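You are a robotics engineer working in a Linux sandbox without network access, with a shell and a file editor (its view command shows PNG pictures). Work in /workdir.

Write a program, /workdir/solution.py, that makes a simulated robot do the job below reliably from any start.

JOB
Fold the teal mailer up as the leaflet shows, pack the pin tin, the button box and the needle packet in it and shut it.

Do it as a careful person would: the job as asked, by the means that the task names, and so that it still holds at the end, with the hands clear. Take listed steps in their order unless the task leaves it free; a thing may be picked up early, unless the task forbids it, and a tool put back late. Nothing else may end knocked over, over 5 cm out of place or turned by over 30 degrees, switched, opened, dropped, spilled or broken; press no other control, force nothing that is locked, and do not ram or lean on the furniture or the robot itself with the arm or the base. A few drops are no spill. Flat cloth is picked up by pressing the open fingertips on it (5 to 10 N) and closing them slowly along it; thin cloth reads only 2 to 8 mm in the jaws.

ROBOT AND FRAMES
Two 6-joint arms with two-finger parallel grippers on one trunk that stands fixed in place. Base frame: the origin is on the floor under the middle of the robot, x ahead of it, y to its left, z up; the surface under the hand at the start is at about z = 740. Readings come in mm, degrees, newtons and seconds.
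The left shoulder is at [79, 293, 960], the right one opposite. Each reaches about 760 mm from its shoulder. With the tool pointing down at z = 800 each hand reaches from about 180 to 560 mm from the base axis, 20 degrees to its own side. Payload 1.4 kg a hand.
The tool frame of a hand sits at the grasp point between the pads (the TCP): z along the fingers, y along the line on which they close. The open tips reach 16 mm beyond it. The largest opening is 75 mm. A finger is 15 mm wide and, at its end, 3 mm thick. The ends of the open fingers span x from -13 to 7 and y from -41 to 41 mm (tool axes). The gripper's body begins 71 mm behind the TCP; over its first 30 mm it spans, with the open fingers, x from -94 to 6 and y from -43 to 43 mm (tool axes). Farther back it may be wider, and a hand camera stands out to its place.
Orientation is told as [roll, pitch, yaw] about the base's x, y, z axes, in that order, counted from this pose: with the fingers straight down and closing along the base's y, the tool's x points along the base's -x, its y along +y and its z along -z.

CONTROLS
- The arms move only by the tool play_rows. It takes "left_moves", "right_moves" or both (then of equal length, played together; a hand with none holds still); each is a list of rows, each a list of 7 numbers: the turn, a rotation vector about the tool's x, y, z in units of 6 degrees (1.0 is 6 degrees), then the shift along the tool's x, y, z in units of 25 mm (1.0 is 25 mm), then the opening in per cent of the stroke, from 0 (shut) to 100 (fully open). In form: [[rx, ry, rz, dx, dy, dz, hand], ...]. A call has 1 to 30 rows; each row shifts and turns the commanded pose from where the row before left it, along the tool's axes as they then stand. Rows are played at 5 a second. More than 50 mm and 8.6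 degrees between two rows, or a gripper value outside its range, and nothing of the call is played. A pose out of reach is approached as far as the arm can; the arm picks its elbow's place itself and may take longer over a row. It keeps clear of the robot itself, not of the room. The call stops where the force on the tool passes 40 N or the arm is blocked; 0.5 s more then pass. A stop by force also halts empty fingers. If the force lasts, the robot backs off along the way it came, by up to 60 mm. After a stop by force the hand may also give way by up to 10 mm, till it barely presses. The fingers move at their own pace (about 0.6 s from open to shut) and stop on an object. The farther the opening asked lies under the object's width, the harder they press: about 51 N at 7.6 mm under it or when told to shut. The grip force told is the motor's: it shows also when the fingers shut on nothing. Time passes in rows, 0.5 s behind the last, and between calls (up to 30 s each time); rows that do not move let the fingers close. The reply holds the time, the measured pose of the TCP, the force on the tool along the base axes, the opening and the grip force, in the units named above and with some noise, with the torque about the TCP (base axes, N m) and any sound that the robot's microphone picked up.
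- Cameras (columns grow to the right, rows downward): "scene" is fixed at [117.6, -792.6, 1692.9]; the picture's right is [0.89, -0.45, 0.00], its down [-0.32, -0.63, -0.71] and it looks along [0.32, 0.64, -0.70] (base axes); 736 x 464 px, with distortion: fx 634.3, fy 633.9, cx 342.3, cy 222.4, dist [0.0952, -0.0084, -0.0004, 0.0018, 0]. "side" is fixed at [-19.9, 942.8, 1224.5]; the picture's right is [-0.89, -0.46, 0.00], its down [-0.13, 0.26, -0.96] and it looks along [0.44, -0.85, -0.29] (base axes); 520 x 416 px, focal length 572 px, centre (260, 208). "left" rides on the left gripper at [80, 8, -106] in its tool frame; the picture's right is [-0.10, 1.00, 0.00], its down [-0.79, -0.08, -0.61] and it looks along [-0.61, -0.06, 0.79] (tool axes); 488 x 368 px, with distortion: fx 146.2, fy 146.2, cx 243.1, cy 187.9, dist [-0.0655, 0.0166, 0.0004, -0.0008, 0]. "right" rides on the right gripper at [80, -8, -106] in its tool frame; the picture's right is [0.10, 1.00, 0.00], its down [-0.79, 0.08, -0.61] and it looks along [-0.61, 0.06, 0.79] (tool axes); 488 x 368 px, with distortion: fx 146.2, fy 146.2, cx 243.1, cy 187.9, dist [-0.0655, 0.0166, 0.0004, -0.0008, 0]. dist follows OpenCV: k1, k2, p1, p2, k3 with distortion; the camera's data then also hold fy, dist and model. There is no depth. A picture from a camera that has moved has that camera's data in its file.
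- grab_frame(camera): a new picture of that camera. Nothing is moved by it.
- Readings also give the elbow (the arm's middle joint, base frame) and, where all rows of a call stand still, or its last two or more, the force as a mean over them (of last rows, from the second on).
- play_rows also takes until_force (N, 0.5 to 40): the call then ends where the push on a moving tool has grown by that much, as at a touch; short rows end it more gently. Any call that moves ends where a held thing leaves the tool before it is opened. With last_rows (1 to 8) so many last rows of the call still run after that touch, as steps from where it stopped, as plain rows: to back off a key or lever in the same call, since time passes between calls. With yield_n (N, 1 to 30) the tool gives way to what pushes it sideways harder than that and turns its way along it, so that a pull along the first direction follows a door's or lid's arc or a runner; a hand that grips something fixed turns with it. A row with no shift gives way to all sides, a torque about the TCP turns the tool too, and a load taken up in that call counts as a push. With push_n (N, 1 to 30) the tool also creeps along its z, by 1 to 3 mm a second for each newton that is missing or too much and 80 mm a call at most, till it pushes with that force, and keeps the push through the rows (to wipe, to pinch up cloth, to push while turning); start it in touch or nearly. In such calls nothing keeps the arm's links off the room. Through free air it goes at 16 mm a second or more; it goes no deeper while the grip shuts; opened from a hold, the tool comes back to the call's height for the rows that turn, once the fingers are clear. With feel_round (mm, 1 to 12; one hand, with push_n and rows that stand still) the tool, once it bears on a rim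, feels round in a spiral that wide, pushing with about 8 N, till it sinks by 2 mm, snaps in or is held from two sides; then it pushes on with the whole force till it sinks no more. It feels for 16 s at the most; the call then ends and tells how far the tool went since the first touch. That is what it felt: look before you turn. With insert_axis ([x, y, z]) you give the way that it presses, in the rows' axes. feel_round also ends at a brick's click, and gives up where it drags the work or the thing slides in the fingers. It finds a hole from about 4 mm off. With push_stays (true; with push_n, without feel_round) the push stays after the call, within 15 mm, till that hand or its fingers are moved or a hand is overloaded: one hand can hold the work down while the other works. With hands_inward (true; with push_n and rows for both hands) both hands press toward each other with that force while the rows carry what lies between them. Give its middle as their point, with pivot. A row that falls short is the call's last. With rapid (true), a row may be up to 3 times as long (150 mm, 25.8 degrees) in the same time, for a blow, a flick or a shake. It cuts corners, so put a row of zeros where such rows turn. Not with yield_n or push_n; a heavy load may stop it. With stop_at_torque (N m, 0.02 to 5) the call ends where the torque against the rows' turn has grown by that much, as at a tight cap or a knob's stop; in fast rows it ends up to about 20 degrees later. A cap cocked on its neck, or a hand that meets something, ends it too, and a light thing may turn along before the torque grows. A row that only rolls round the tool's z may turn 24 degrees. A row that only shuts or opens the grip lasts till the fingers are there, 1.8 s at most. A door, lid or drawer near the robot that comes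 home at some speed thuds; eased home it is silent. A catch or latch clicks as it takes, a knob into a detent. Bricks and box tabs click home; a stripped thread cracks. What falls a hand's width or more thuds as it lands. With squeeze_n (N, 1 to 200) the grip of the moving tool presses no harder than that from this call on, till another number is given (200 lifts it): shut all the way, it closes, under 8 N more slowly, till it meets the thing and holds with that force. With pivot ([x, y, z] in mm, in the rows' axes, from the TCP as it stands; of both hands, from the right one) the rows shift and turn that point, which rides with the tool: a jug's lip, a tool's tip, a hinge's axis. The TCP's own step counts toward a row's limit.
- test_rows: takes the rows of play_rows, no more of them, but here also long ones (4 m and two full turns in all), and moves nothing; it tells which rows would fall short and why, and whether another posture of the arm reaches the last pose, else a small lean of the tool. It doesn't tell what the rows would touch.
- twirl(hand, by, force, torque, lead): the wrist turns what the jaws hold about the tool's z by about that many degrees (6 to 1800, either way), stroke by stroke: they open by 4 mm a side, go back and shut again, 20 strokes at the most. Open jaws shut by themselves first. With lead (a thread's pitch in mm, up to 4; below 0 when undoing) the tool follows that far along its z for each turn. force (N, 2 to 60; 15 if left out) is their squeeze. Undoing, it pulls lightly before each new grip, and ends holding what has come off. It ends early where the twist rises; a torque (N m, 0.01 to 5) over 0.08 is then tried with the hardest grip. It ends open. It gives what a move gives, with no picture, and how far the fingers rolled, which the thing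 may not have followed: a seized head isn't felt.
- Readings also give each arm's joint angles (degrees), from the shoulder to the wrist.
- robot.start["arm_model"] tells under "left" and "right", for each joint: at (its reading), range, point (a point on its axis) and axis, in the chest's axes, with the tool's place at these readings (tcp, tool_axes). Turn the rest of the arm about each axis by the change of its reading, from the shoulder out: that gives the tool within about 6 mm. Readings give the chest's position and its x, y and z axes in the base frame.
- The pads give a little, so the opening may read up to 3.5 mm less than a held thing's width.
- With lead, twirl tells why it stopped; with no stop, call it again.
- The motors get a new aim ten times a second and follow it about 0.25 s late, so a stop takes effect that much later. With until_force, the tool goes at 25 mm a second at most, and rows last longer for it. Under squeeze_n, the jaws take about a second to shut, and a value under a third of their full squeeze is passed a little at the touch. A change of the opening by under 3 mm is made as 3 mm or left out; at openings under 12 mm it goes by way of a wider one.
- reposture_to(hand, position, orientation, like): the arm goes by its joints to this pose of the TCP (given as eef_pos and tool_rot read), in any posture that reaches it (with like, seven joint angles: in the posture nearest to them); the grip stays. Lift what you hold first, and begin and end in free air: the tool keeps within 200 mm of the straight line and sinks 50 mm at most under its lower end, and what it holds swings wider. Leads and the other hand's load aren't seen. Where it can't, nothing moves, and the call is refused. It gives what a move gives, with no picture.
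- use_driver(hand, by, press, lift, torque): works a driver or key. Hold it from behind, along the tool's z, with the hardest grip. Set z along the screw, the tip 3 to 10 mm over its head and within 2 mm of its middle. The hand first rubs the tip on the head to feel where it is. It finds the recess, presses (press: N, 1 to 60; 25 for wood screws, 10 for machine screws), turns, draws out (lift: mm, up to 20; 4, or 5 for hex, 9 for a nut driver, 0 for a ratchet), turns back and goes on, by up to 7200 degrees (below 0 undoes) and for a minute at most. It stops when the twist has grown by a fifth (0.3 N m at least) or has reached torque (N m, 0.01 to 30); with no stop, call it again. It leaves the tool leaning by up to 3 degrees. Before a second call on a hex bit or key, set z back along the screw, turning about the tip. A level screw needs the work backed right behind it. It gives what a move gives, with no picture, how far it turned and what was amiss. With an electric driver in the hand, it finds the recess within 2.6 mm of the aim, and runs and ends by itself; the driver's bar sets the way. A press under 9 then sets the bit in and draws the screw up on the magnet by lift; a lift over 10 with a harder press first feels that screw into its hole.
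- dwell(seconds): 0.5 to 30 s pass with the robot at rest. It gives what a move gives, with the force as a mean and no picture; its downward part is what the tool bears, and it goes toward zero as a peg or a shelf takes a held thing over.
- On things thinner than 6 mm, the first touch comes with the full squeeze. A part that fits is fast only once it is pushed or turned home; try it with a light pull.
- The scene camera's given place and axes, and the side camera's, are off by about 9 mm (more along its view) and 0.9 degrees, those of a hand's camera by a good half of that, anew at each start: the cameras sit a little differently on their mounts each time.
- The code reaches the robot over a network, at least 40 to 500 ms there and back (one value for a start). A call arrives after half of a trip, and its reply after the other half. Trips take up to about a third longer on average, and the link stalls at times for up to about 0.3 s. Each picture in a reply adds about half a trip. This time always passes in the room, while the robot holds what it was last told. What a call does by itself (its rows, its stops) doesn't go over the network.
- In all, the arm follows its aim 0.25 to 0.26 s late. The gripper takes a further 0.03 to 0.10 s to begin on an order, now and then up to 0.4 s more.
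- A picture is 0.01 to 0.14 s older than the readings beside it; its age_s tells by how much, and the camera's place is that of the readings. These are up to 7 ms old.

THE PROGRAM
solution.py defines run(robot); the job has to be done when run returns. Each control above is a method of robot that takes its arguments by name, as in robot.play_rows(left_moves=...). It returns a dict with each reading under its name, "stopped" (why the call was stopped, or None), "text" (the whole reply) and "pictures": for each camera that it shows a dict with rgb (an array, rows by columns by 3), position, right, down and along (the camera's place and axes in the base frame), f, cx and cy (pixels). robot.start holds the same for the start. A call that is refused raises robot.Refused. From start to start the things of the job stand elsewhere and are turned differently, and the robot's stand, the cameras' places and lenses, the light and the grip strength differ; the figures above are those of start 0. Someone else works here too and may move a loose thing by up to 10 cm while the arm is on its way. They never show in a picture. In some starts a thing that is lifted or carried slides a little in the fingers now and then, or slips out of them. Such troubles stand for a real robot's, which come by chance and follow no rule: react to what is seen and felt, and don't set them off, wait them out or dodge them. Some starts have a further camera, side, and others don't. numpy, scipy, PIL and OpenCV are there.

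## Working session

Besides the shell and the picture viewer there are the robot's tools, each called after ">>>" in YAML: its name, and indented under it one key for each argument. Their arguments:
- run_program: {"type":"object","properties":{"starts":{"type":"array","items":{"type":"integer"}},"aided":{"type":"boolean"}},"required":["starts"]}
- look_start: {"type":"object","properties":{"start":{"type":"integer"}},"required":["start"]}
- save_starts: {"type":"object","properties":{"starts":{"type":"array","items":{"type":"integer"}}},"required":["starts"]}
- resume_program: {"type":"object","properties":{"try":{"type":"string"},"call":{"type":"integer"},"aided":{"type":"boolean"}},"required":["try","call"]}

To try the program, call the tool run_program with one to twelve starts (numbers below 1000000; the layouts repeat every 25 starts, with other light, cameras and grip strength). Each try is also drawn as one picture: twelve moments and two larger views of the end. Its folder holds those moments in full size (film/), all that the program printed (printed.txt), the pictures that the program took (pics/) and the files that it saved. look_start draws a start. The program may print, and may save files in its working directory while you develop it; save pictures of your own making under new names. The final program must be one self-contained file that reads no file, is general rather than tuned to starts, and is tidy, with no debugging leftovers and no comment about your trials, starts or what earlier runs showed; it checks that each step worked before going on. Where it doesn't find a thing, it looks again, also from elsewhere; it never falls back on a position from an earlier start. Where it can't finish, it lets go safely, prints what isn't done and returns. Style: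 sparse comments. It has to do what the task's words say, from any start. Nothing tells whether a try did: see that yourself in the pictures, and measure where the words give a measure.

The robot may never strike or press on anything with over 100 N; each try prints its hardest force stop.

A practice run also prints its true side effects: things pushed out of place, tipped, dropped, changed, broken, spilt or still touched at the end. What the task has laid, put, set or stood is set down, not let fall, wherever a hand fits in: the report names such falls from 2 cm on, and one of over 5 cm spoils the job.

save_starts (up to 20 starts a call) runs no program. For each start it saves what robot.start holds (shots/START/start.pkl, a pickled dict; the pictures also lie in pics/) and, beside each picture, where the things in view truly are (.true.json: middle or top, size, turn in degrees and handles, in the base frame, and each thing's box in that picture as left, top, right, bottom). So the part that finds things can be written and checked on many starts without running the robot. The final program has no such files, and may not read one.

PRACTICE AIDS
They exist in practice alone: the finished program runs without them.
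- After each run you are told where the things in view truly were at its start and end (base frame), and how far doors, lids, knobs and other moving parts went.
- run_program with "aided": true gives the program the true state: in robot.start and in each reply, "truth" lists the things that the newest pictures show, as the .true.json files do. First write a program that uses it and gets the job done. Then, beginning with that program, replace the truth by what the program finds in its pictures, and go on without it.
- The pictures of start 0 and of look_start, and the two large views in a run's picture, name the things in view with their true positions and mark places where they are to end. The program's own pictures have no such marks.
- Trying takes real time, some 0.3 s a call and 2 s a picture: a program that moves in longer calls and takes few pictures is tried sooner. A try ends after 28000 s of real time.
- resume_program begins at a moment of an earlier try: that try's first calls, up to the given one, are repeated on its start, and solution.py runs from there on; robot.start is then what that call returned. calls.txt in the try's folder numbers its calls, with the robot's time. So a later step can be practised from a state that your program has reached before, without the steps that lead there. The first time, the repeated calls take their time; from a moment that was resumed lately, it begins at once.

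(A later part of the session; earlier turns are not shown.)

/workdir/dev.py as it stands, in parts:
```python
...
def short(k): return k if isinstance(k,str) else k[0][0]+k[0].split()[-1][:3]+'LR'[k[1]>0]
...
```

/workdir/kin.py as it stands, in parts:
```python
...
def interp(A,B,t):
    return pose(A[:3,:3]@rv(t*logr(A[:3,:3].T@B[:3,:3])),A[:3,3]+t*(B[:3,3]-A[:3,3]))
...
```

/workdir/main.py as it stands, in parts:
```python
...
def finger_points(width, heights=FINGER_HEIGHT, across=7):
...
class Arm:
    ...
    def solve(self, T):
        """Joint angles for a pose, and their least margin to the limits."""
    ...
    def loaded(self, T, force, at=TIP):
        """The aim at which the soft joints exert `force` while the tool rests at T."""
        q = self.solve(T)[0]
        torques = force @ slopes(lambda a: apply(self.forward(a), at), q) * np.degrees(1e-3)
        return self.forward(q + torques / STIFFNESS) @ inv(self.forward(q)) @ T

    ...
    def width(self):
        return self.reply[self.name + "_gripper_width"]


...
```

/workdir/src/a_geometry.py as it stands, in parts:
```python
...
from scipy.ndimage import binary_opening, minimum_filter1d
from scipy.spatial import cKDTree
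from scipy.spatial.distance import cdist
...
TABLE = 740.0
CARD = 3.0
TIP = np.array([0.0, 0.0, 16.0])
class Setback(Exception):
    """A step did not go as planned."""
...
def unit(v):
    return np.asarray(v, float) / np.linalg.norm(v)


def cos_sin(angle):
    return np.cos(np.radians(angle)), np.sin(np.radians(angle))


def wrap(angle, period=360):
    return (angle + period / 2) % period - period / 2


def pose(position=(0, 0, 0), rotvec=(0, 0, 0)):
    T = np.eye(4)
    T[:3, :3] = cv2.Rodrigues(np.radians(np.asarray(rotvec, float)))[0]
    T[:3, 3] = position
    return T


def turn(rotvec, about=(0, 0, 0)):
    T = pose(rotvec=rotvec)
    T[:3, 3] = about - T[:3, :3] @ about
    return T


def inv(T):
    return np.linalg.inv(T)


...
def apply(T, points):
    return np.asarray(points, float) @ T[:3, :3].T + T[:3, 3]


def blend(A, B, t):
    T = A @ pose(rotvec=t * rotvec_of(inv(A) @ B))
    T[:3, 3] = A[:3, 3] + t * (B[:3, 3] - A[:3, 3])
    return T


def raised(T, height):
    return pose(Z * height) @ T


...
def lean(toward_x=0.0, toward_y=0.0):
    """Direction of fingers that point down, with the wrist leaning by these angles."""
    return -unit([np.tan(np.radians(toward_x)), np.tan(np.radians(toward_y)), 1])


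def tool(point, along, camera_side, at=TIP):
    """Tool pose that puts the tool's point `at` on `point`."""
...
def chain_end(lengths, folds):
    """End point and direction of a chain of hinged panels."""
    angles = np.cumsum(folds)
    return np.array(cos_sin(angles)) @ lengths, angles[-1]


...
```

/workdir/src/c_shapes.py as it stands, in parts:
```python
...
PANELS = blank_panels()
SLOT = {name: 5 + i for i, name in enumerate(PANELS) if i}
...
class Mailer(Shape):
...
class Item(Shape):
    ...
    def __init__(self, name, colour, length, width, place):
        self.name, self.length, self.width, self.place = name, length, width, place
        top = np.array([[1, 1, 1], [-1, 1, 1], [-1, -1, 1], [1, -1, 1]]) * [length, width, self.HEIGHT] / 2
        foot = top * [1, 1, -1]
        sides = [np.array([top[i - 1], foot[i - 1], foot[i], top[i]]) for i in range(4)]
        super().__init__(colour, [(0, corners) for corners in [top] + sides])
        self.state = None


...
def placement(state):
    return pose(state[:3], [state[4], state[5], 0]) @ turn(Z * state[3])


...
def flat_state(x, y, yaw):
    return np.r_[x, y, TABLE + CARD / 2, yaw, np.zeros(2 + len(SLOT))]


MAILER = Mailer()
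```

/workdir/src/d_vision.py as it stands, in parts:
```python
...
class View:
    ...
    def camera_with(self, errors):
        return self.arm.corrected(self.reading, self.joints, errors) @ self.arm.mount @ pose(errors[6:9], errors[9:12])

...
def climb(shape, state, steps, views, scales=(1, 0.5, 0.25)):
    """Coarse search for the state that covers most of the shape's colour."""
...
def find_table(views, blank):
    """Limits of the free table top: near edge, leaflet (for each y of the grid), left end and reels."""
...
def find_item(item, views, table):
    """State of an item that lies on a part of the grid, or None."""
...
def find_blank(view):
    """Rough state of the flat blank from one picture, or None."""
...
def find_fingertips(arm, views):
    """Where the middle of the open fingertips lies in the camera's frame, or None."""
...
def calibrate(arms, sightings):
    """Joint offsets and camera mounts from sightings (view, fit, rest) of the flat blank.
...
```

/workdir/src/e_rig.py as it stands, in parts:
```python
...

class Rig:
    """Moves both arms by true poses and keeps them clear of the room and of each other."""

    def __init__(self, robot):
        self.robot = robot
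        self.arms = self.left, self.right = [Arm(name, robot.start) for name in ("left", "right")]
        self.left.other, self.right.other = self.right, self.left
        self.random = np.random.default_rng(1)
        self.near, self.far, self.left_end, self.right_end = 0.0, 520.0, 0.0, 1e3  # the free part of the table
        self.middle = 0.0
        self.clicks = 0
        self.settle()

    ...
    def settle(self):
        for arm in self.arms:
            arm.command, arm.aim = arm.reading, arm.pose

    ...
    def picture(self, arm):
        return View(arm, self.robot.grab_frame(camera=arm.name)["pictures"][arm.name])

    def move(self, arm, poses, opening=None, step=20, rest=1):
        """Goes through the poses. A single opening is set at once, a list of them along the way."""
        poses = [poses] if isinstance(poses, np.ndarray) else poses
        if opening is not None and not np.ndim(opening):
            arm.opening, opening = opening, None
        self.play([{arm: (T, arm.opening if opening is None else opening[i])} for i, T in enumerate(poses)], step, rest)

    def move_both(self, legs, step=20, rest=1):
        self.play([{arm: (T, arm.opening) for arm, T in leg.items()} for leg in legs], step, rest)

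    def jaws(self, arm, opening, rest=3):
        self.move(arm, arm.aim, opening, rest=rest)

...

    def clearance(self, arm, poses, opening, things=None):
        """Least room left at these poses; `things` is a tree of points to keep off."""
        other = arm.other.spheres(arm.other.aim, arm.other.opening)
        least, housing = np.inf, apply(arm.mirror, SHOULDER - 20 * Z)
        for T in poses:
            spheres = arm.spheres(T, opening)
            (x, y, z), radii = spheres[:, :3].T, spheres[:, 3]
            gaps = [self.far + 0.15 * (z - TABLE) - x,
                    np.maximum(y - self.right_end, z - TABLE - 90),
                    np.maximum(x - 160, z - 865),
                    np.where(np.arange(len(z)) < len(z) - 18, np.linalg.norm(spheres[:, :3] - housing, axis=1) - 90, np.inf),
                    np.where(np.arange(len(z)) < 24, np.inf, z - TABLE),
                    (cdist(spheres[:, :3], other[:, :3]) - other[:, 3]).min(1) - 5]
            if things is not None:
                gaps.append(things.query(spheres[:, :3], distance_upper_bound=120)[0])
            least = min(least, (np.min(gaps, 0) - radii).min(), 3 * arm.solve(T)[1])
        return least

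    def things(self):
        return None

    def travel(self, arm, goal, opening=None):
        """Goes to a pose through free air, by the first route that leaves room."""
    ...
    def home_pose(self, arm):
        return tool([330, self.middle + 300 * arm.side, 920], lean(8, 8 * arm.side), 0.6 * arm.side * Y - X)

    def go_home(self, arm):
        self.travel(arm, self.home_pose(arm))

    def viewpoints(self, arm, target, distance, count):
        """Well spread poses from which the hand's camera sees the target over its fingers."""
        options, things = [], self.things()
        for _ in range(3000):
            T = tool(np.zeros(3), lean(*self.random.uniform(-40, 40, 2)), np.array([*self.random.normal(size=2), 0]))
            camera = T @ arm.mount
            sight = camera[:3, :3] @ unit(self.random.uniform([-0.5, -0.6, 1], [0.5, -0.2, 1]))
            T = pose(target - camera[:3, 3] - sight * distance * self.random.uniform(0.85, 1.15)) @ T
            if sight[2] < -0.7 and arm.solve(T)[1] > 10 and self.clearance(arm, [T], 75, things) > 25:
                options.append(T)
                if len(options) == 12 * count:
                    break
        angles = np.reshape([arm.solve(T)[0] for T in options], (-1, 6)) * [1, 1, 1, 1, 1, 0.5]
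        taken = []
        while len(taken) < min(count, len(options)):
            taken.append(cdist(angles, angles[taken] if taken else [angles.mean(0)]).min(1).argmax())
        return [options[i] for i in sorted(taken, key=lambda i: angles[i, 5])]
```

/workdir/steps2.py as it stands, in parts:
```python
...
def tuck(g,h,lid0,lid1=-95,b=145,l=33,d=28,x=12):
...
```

```bash
cd /workdir && python - <<'E'
p='src/e_rig.py'; s=open(p).read()
a=s.index("    def clearance("); b=s.index("    def things(")
s=s[:a]+'''    def table_margins(self, points):
        """Room between points and the leaflet, the reels and the robot's platform."""
        x, y, z = points[:, :3].T
        return [np.interp(y, GRID[0, :, 1], self.far) + 0.3 * (z - TABLE) - x,
                np.maximum(y - self.right_end, z - TABLE - 90),
                np.maximum(np.maximum(x - 160, z - 865), np.minimum(x - 80, 800 - z))]

    def margins(self, arm, T, opening, other, things):
        """Room left at a pose; `other` are the other arm's spheres, `things` a tree of points to keep off."""
        spheres = arm.spheres(T, opening)
        centres, index = spheres[:, :3], np.arange(len(spheres))
        housing = np.linalg.norm(centres - apply(arm.mirror, SHOULDER - 20 * Z), axis=1) - 90
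        gaps = self.table_margins(centres) + [
            np.where(index < len(index) - 18, housing, np.inf),
            np.where(index < 24, np.inf, centres[:, 2] - TABLE + 8),
            (cdist(centres, other[:, :3]) - other[:, 3]).min(1) - 5,
            things.query(centres, distance_upper_bound=120)[0]]
        return np.r_[(gaps - spheres[:, 3]).min(1), 3 * arm.solve(T)[1]]

    def clearance(self, arm, poses, opening, things):
        other = arm.other.spheres(arm.other.pose, arm.other.opening)
        return min(self.margins(arm, T, opening, other, things).min() for T in poses)

'''+s[b:]
s=s.replace('''    def things(self):
        return None
''','''    def things(self):
        return cKDTree(np.zeros((1, 3)))
''')
s=s.replace("self.near, self.far, self.left_end, self.right_end = 0.0, 520.0, 0.0, 1e3  # the free part of the table","self.near, self.far, self.left_end, self.right_end = 0.0, np.full(GRID.shape[1], 520.0), 0.0, 1e3")
a=s.index("    def viewpoints(")
s=s[:a]+'''    def viewpoints(self, arm, target, distance, count):
        """Poses from which the hand's camera sees the target over its fingers, with their joint angles."""
        options, things = [], self.things()
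        for _ in range(4000):
            T = tool(np.zeros(3), lean(*self.random.uniform(-40, 40, 2)), np.array([*self.random.normal(size=2), 0]))
            camera = T @ arm.mount
            sight = camera[:3, :3] @ unit(self.random.uniform([-0.5, -0.6, 1], [0.5, -0.2, 1]))
            T = pose(target - camera[:3, 3] - sight * distance * self.random.uniform(0.85, 1.15)) @ T
            if sight[2] < -0.7 and arm.solve(T)[1] > 10 and self.clearance(arm, [T], 75, things) > 25:
                options.append(T)
                if len(options) == count:
                    break
        options = options or [self.home_pose(arm)]
        return options, np.array([arm.solve(T)[0] for T in options]) * JOINT_WEIGHTS

    def tour(self, arm, target, distance, count):
        """Viewpoints that differ as much as they can."""
        options, angles = self.viewpoints(arm, target, distance, 12 * count)
        taken = []
        while len(taken) < min(count, len(options)):
            taken.append(cdist(angles, angles[taken] if taken else [angles.mean(0)]).min(1).argmax())
        return [options[i] for i in sorted(taken, key=lambda i: angles[i, 5])]

    def glances(self, arm, target, distance, like, count=3):
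        """Pictures of the target, first from a posture like the given one and then from elsewhere."""
        options, angles = self.viewpoints(arm, target, distance, 30)
        eyes = np.array([(T @ arm.mount)[:3, 3] for T in options])
        steepness = (eyes - target)[:, 2] / np.linalg.norm(eyes - target, axis=1)
        taken = [(np.linalg.norm(angles - arm.solve(like)[0] * JOINT_WEIGHTS, axis=1) - 150 * steepness).argmin()]
        for _ in range(count):
            self.travel(arm, options[taken[-1]])
            yield self.picture(arm)
            taken.append(cdist(eyes, eyes[taken]).min(1).argmax())


'''
s=s.replace('''class Rig:''','''JOINT_WEIGHTS = np.array([1, 1, 1, 1, 1, 0.5])


class Rig:''')
open(p,'w').write(s)
p='src/c_shapes.py'; s=open(p).read()
s=s.replace('''MAILER = Mailer()
''','''def creased(state, angles):
    state = state.copy()
    state[[SLOT[name] for name in angles]] = list(angles.values())
    return state


MAILER = Mailer()
FLAT = np.zeros(6 + len(SLOT))
''')
s=s.replace('''        self.state = None
''','''        self.state, self.packed = None, False
''')
open(p,'w').write(s)
E
rm src/f_job.py
cat > src/f_poses.py <<'E'
# ---------------------------------------------------------------- hand poses in the mailer's frame

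WALL, LID, TUCK = 55.0, 89.8, 48.7
CORNER = np.array([7.0, 0.0, 16.0])


def across_crease(origin, outward, out, height, leaning, sideways=0, at=TIP):
    """Pose in the upright plane across a long crease, with the wrist leaning outward."""
    c, s = cos_sin(leaning)
    return tool(origin + outward * out + Z * height, -Z * c - outward * s, X, np.zeros(3)) @ turn(-Y * sideways) @ pose(-at)


def behind(out, height, leaning):
    return across_crease(46.5 * Y, Y, out, height, leaning, 10, CORNER)


def before(out, height, leaning):
    return across_crease(25 * X - 46.5 * Y, -Y, out, height, leaning)


def tuck_lift_path(overlap):
    """A fingertip that bears on the tuck's edge takes it up by friction."""
    path = [behind(WALL + LID + TUCK + 3 - overlap, height, 0) for height in (-4.5, -1.5)]
    for rise, leaning in ((8, 8), (18, 22), (30, 35), (45, 45), (60, 48), (75, 48)):
        (out, height), angle = chain_end([WALL, LID, TUCK - overlap], rise * np.array([0.48, 0.39, 0.13]))
        path.append(behind(out + 3, height - 1.5, leaning))
    return path


def lid_grip(back, slope, reach=76):
    return behind(*chain_end([WALL, reach], [back, slope - back])[0], 90 - slope)


def front_grip(angle, reach=30):
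    return before(*np.multiply(reach, cos_sin(angle)), 90 - angle)


def front_push(angle):
    c, s = cos_sin(angle)
    return before(44 * c + 3 * s, 44 * s - 3 * c, 52), np.array([0, s, c])


def wall_grip(side):
    return tool([26 * side, -46.5, 35], lean(50 * side, 0), side * X)


def ear_push(wall, side, angle):
    """Shut fingers that touch an ear's outer face, and the way they push."""
    def late(first, last):
        return np.interp(angle, [60, 120], [first, last])

    name = (wall + " ear", side)
    frame = MAILER.frame(creased(FLAT, {wall: 90 if wall == "front" else late(88, 78), name: angle}), name)
    if wall == "front":
        T = tool(apply(frame, [105 * side, -46.5 - late(20, 16), 0]), lean(52 * side, late(0, 12)), side * X)
    else:  # low on the ear, or its foot jams on the floor; slim side toward the lid's wing
        tip = apply(frame, [(108 if angle < 80 else 105) * side, 46.5 + late(11, 16), 0])
        T = tool(tip, lean(32 * side, late(10, -8)), 0.15 * Y - side * X)
    points = apply(inv(frame) @ T, finger_points(0, range(0, 66, 2), 2))
    outline = PANELS[name][3].astype(np.float32)
    depth = max(z for x, y, z in points if cv2.pointPolygonTest(outline, (x, y), False) >= 0)
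    return pose(-frame[:3, 2] * (depth + CARD / 2)) @ T, frame[:3, 2]


def back_ear_grip(side, back):
    point = apply(turn(X * (back - 90)), [0, -24, 24]) + [75 * side, 46.5, 0]
    return tool(point, apply(turn(X * (back - 84) / 2), lean(10 * side, 0)), Y)


def beside(side, out, y, height, leaning, opening=0, finger=1):
    """Pose over a side flap with the upper (1) or the lower (-1) finger's tip at a point."""
    c, s = np.multiply(finger * (opening / 2 + 1.5), cos_sin(leaning))
    return tool([side * (out + c), y, height - s], lean(side * leaning, 0), Y)


def side_path(side):
    """Poses and openings: the upper finger rolls the inner wall in while the lower one raises the outer."""
    path = []
    for outer, roll, leaning, opening in ((12, 6, 52, 0), (30, 14, 55, 0), (45, 20, 56, 10), (60, 28, 58, 35),
                                          (75, 36, 58, 50), (88, 45, 58, 52)):
        (out, height), angle = chain_end([55.1, 6.8, 33], [outer, roll / 2, roll / 2])
        c, s = cos_sin(angle)
        y = np.interp(outer, [12, 60], [-10, 18])
        path.append((beside(side, 78.3 + out + 3 * s, y, height - 3 * c, leaning, opening), opening))
    for height, leaning, opening in ((40, 45, 52), (38, 30, 50), (36, 15, 46), (34, 0, 40), (30, 0, 34), (26, 0, 28)):
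        path.append((beside(side, 80, 18, height, leaning, opening, -1), opening))
    return path


def lid_frame(back, lid):
    return MAILER.frame(creased(FLAT, {"back": back, "lid": lid}), "lid") @ pose(101.5 * Y)


def wing_grip(side, back, lid, angle):
    outward = apply(turn(-side * Y * angle), side * X)
    c, s = cos_sin(20)
    return lid_frame(back, lid) @ tool([67 * side, 50, 0] + 29 * outward, -Y * c - outward * s, -outward)


def tuck_grip(side, back, lid, angle):
    c, s = cos_sin(33)
    return lid_frame(back, lid) @ pose(LID * Y, X * angle) @ tool([12 * side, 28, 0], -Y * c - side * X * s, side * X)


def wedge(side, lift, tilt, opening):
    """Pose with one fingertip on the lid's top, which stands at `lift`, and the other before the tuck."""
    (c, s), (c_side, s_side) = cos_sin(lift + tilt), cos_sin(30)
    point = apply(lid_frame(90, 90 - lift), [10, LID - 26, -CARD / 2]) - np.array([0, s, c]) * opening / 2
    return tool(point, np.array([-side * s_side, c * c_side, -s * c_side]), side * X)


def wedge_opening(tilt, tuck):
    """The opening at which the second finger bends the tuck to this angle."""
    (c, s), (c_tuck, s_tuck) = cos_sin(tilt), cos_sin(180 - tuck - tilt)
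    return (1.5 + (26 * c - 1.5 * s) * s_tuck) / c_tuck + 26 * s + 1.5 * c


def item_grip(yaw, leaning):
    """Pose in an item's frame; at yaw 0 and 180 the fingers close across its width."""
    return turn(Z * yaw) @ tool([0, 0, 3 + 7 * abs(cos_sin(leaning)[1]) - Item.HEIGHT / 2], lean(leaning, 0), X)


def packed_pose(item, height=0):
    """An item over its place on the floor, tilted so that the hand leans away from the near wall."""
    tilt = 10 * np.sign(item.place[1])
    return pose([*item.place, height + (CARD + item.HEIGHT + item.width * abs(cos_sin(tilt)[1])) / 2], X * tilt)


E
cat > src/g_bench.py <<'E'
# ---------------------------------------------------------------- the work place

class Bench(Rig):
    """Knows where the mailer and the items are, and moves them about the table."""

    def __init__(self, robot):
        super().__init__(robot)
        self.box = None
        self.sightings, self.rests = [], 0
        self.items = [Item("pin tin", "red", 56, 34, (-29, -15)), Item("button box", "yellow", 52, 34, (30, -15)),
                      Item("needle packet", "blue", 62, 26, (0, 23))]

    @property
    def frame(self):
        return placement(self.box)

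    def angle(self, name):
        return self.box[SLOT[name]]

    def loose_points(self, without=None):
        return np.vstack([np.zeros(3)] + [item.points(item.state) for item in self.items
                                          if item.state is not None and not item.packed and item is not without])

    def things(self, without=None):
        return cKDTree(np.vstack([self.loose_points(without)] + ([] if self.box is None else [MAILER.cloud(self.box)])))

    def work(self, arm, poses, *arguments, **options):
        """Moves through poses that are given in the mailer's frame."""
        self.move(arm, list(self.frame @ np.reshape(poses, (-1, 4, 4))), *arguments, **options)

    def sight_blank(self, view):
        """Measures the flat blank in a picture and refines the calibration with it."""
        spread = np.r_[30, 30, 20, 10, 4, 4, np.zeros(len(SLOT))]
        for known in (self.box, None):
            rough = find_blank(view) if known is None else climb(MAILER, known, {0: 16, 1: 16, 3: 4}, [view])[1]
            if rough is None:
                return False
            fit = Fit(MAILER, rough, spread, [view], reaches=(14, 9, 6, 4, 3, 2, 2))
            if fit.matched > 90 and fit.quality > 0.8:
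                break
        else:
            return False
        if self.sightings and self.sightings[-1][2] == self.rests:
            practised = sum(seen.arm is view.arm for seen, *_ in self.sightings) > 3
            self.rests += np.hypot(*(fit.state - self.box)[:2]) > (15 if practised else 70)
        self.sightings.append((view, fit, self.rests))
        self.box = calibrate(self.arms, self.sightings)
        self.settle()
        return True

    def survey(self):
        """Finds the blank, calibrates both arms on it and maps the table."""
        views = []
        for arm in self.arms:
            self.travel(arm, self.home_pose(arm), 75)
        for arm in self.arms[::-1]:
            views.append(self.picture(arm))
            self.sight_blank(views[-1])
        for arm in self.arms[::-1]:
            if self.box is None:
                any(map(self.sight_blank, self.glances(arm, np.array([400, -100, TABLE]), 380, arm.aim)))
        if self.box is None:
            raise Setback("the mailer is not to be seen")
        self.middle, self.far = np.clip(self.box[1], -200, 0), np.maximum(self.far, self.box[0] + 170)
        for arm in self.arms[::-1]:
            self.go_home(arm.other)
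            for T in self.tour(arm, apply(self.frame, 35 * Y), 330, 5) + [self.home_pose(arm)]:
                self.travel(arm, T)
                views.append(self.picture(arm))
                self.sight_blank(views[-1])
            arm.tip_in_camera = find_fingertips(arm, [view for view in views if view.arm is arm])
        self.box = calibrate(self.arms, self.sightings)
        self.settle()
        for view in views:
            view.camera = view.camera_with(view.arm.errors)
        self.near, self.far, self.left_end, self.right_end = find_table(views, self.box)
        self.middle = min(self.left_end - 300, 0)
        for item in self.items:
            item.state = find_item(item, views, self.free_top())

    def free_top(self):
        x, y = GRID[..., 0], GRID[..., 1]
        return (x > self.near - 20) & (x < self.far + 30) & (y > self.right_end + 20) & (y < self.left_end + 20)

    def look(self, arm, expected=None, like=None):
        """Measures the mailer's place and creases; `expected` are the creases that were just worked on."""
        expected, views = expected or {}, []
        hoped = creased(self.box, expected)
        spread = creased(np.r_[10, 10, 1, 5, 1, 1, np.full(len(SLOT), 2.0)],
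                         {"back": 6, "lid": 6} | dict.fromkeys(expected, 12))
        steps = {0: 8, 1: 8, 3: 4} | {SLOT[name]: 12 for name in expected}
        earlier, self.box = self.box, hoped
        for view in self.glances(arm, apply(self.frame, [0, 25, 40]), 260, arm.aim if like is None else like):
            views.append(view)
            starts = [earlier + share * (hoped - earlier) for share in ((1, 0.7, 0.35, 0) if expected else (1,))]
            if len(views) > 1:
                starts += [hoped + np.pad([x, y], (0, len(hoped) - 2)) for x in (-70, 0, 70) for y in (-70, 0, 70)]
            tries = [climb(MAILER, start, steps, views, (3, 1, 0.5)[len(views) == 1:]) for start in starts]
            best = max(score for score, _ in tries)
            rough = next(state for score, state in tries if score > 0.99 * best - 1)
            fit = Fit(MAILER, rough, spread, views, np.r_[rough[:2], TABLE + CARD / 2, rough[3], 0, 0, rough[6:]])
            if fit.matched > 50 and fit.quality > 0.75:
                self.box = fit.state
                return fit
        raise Setback("the mailer does not look as it should")

    def box_margins(self, cloud, frame, loose):
        points = apply(frame, cloud)
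        return np.r_[np.min(self.table_margins(points), 1), loose.query(points, distance_upper_bound=80)[0].min(),
                     frame[0, 3] - self.near - 35] + 5

    def best_place(self, plans, yaw):
        """A place for the mailer with room for plans of (arm, poses, opening, the other hand's pose)."""
        loose, cloud = cKDTree(self.loose_points()), apply(inv(self.frame), MAILER.points(self.box)[::3])
        here = np.r_[self.box[:2], yaw + wrap(self.box[3] - yaw)]

        def crowding(place):
            frame = placement(flat_state(*place))
            margins = [self.box_margins(cloud, frame, loose)]
            for arm, poses, opening, other in plans:
                other = arm.other.spheres(self.home_pose(arm.other) if other is None else frame @ other, 3)
                margins += [self.margins(arm, frame @ T, opening, other, loose) for T in poses]
            worst = np.min(margins[1:], 0)
            return np.logaddexp.reduce(-np.r_[margins[0], worst, 22] / 7) + ((place[2] - yaw) / 25) ** 2

        start = np.array([max(390, self.near + 60), self.middle, yaw])
        found = minimize(lambda place: crowding(place) + 0.3 * np.sum(((place - here)[:2] / 100) ** 2), start,
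                         method="Nelder-Mead", options={"initial_simplex": start + np.r_[[[0, 0, 0]], np.diag([40, 40, 10])],
                                                        "maxfev": 90, "xatol": 3, "fatol": 0.02})
        return found.x, crowding(here) - crowding(found.x)

    def confined(self, place):
        """The nearest place at which the flat blank keeps clear of everything."""
        points = MAILER.points(flat_state(*place))
        y = place[1] + max(min(0, self.loose_points()[1:, 1].min(initial=self.left_end) - 20 - points[:, 1].max()),
                           self.right_end + 15 - points[:, 1].min())
        ahead = (np.interp(points[:, 1] + y - place[1], GRID[0, :, 1], self.far) - points[:, 0]).min() - 15
        return np.array([place[0] + min(ahead, max(0, 100 - points[:, 0].min(), self.near + 45 - place[0])), y, place[2]])

    def resting_on(self, arm, point):
        """Shut fingers on a point of the blank, leaning as far as the reach asks."""
        toward = (apply(arm.mirror, SHOULDER) - point) * [1, 1, 0]
        leaning = np.interp(np.linalg.norm(toward), [400, 700], [8, 45])
        c, s = cos_sin(leaning)
        return tool(point, -Z * c - unit(toward) * s, toward, CORNER)

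    def slide_blank(self, goal):
        """One stroke toward a place, with a fingertip of each hand pressed on the blank."""
        here = np.r_[self.box[:2], goal[2] + wrap(self.box[3] - goal[2])]
        inside = np.vstack(MAILER.filling)
        inside = inside[cKDTree(MAILER.local[:, :3]).query(inside)[0] > 15] + Z * CARD / 2
        loose, best = cKDTree(self.loose_points()), None
        for most in (70, 45, 25):
            end = here + (goal - here) * min(1, most / (abs(goal - here)[2] + 1e-6))
            places = [here] + [self.confined(here + t * (end - here)) for t in np.linspace(0, 1, 9)[1:]]
            tracks = np.array([apply(placement(flat_state(*place)), inside) for place in places]).swapaxes(0, 1)
            tracks = tracks[(tracks[..., 0].min(1) > self.near + 18) & (tracks[..., 1].max(1) < self.left_end - 18)]
            pairs = tracks[self.random.integers(len(tracks), size=(600, 2))]
            pairs = pairs[(pairs[:, 0, :, 1] - pairs[:, 1, :, 1]).min(1) > 40]
            levers = np.linalg.norm(pairs[:, 0, 0] - pairs[:, 1, 0], axis=1)
            for pair, lever in list(zip(pairs[levers > 130], levers[levers > 130]))[:80]:
                hands = [[self.resting_on(arm, point) for arm, point in zip(self.arms, points)] for points in zip(*pair[:, ::4])]
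                room = min(self.margins(arm, T, 0, arm.other.spheres(other, 0), loose).min()
                           for both in hands for arm, T, other in zip(self.arms, both, both[::-1]))
                score = min(room, 25) + min(lever, 240) / 12 + 0.4 * np.min([T[2, 2] for both in hands for T in both]) * -50
                if room > 12 and (best is None or score > best[0]):
                    best = score, pair, places[-1]
            if best:
                break
        else:
            raise Setback("no way to slide the blank")

        def legs(indices, height=0, force=0):
            for i in indices:
                leg = {}
                for arm, track in zip(self.arms, best[1]):
                    way = unit(np.gradient(track, axis=0)[i] + 1e-6 * X)
                    leg[arm] = arm.loaded(raised(self.resting_on(arm, track[i]), height), force * (0.5 * way - Z), CORNER)
                yield leg

        for arm in self.arms:
            if self.clearance(arm, [next(legs([0], 60))[arm]], 0, loose) < 25:
                self.go_home(arm.other)
            self.travel(arm, next(legs([0], 60))[arm], 0)
        self.move_both(list(legs([0], 8)), rest=0)
        self.move_both(list(legs([0], -2)), step=4)
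        self.move_both(list(legs(range(9), force=10)), step=12)
        self.move_both([*legs([8]), *legs([8], 10)], step=8, rest=0)
        self.move_both(list(legs([8], 70)))
        self.box, self.rests = flat_state(*best[2]), self.rests + 1

    def find_blank_again(self, arm):
        self.go_home(arm.other)
        if not any(map(self.sight_blank, self.glances(arm, apply(self.frame, 35 * Y), 300, arm.aim))):
            raise Setback("the blank is not to be seen")

    def pin_floor(self, arm, T, force):
        self.travel(arm, self.frame @ raised(T, 70), 0)
        self.work(arm, raised(T, 8), rest=0)
        self.work(arm, raised(T, -3), step=5)
        arm.hold = inv(self.frame) @ arm.pose
        self.move(arm, arm.loaded(arm.pose, -force * Z, CORNER), step=6)

    def unpin(self, arm):
        self.work(arm, arm.hold, step=6, rest=0)
        self.work(arm, raised(arm.hold, 130))
        arm.hold = None

    def grip_card(self, arm):
        self.jaws(arm, 0, rest=4)
        self.check_grip(arm)

    def check_grip(self, arm):
        if not 1 < arm.width < 4.5:
            raise Setback("the fingers do not hold the card")

    def take_wall(self, arm):
        T = wall_grip(arm.side)
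        self.go_home(arm.other)
        self.look(arm, like=self.frame @ T)
        T = turn(X * (90 - self.angle("front")) / 2, -46.5 * Y) @ T
        self.travel(arm, self.frame @ raised(T, 90), 30)
        self.work(arm, T, step=12)
        self.grip_card(arm)
        arm.hold = T

    def bear_down(self, arm):
        self.move(arm, arm.loaded(self.frame @ arm.hold, -8 * Z), step=6)

    def let_go(self, arm):
        T, arm.hold = arm.hold, None
        self.work(arm, T, step=6, rest=0)
        self.jaws(arm, 30)
        self.work(arm, [raised(T, 30), pose([70 * arm.side, 0, 80]) @ T])
        self.go_home(arm)

    def carry(self, arm, place):
        """Slides the mailer by the wall that this hand holds."""
        self.go_home(arm.other)
        goal = np.r_[flat_state(*place)[:6], self.box[6:]]
        self.work(arm, arm.hold, step=6, rest=0)
        self.move(arm, [blend(self.frame, placement(goal), t) @ arm.hold for t in np.linspace(0.1, 1, 10)], step=12)
        self.box = goal
        self.check_grip(arm)

    def arrange(self, holder, plans, yaw):
        place, gain = self.best_place(plans + [(holder, [holder.hold], 3, None)], yaw)
        if gain > 0.4:
            self.carry(holder, place)

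    def prepare(self, arm, poses, opening, yaw=90):
        """Has the other hand hold the mailer where this one has room for these poses, and looks at it."""
        holder = arm.other
        if arm.hold is not None:
            grip = wall_grip(holder.side)
            self.arrange(arm, [(holder, [grip, raised(grip, 90)], 30, None)], 90)
            self.let_go(arm)
        if holder.hold is None:
            self.take_wall(holder)
        self.arrange(holder, [(arm, poses, opening, holder.hold)], yaw)
        self.bear_down(holder)
        held = self.frame @ holder.hold
        self.look(arm, like=self.frame @ poses[0])
        holder.hold = inv(self.frame) @ held

    def push(self, arm, legs, force):
        """Follows legs of (pose, direction) and adapts the force. Returns how far the fingertip fell short."""
        legs = [[(self.frame @ T, self.frame[:3, :3] @ way) for T, way in leg] for leg in legs]
        for count, leg in enumerate(legs + 3 * [legs[-1][-1:]], 1):
            self.move(arm, [arm.loaded(T, force * way) for T, way in leg], step=8, rest=0)
            T, way = leg[-1]
            lag, give = (apply(T, TIP) - apply(arm.pose, TIP)) @ way, (apply(arm.loaded(T, way), TIP) - apply(T, TIP)) @ way
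            force = np.clip(force + 0.8 * lag / give, 0, 25)
            if count >= len(legs) and lag < 1:
                break
        return lag


E
sed -i 's/^from scipy.spatial import cKDTree/from scipy.optimize import minimize\nfrom scipy.spatial import cKDTree/' src/a_geometry.py
```

```text
(no output)
```

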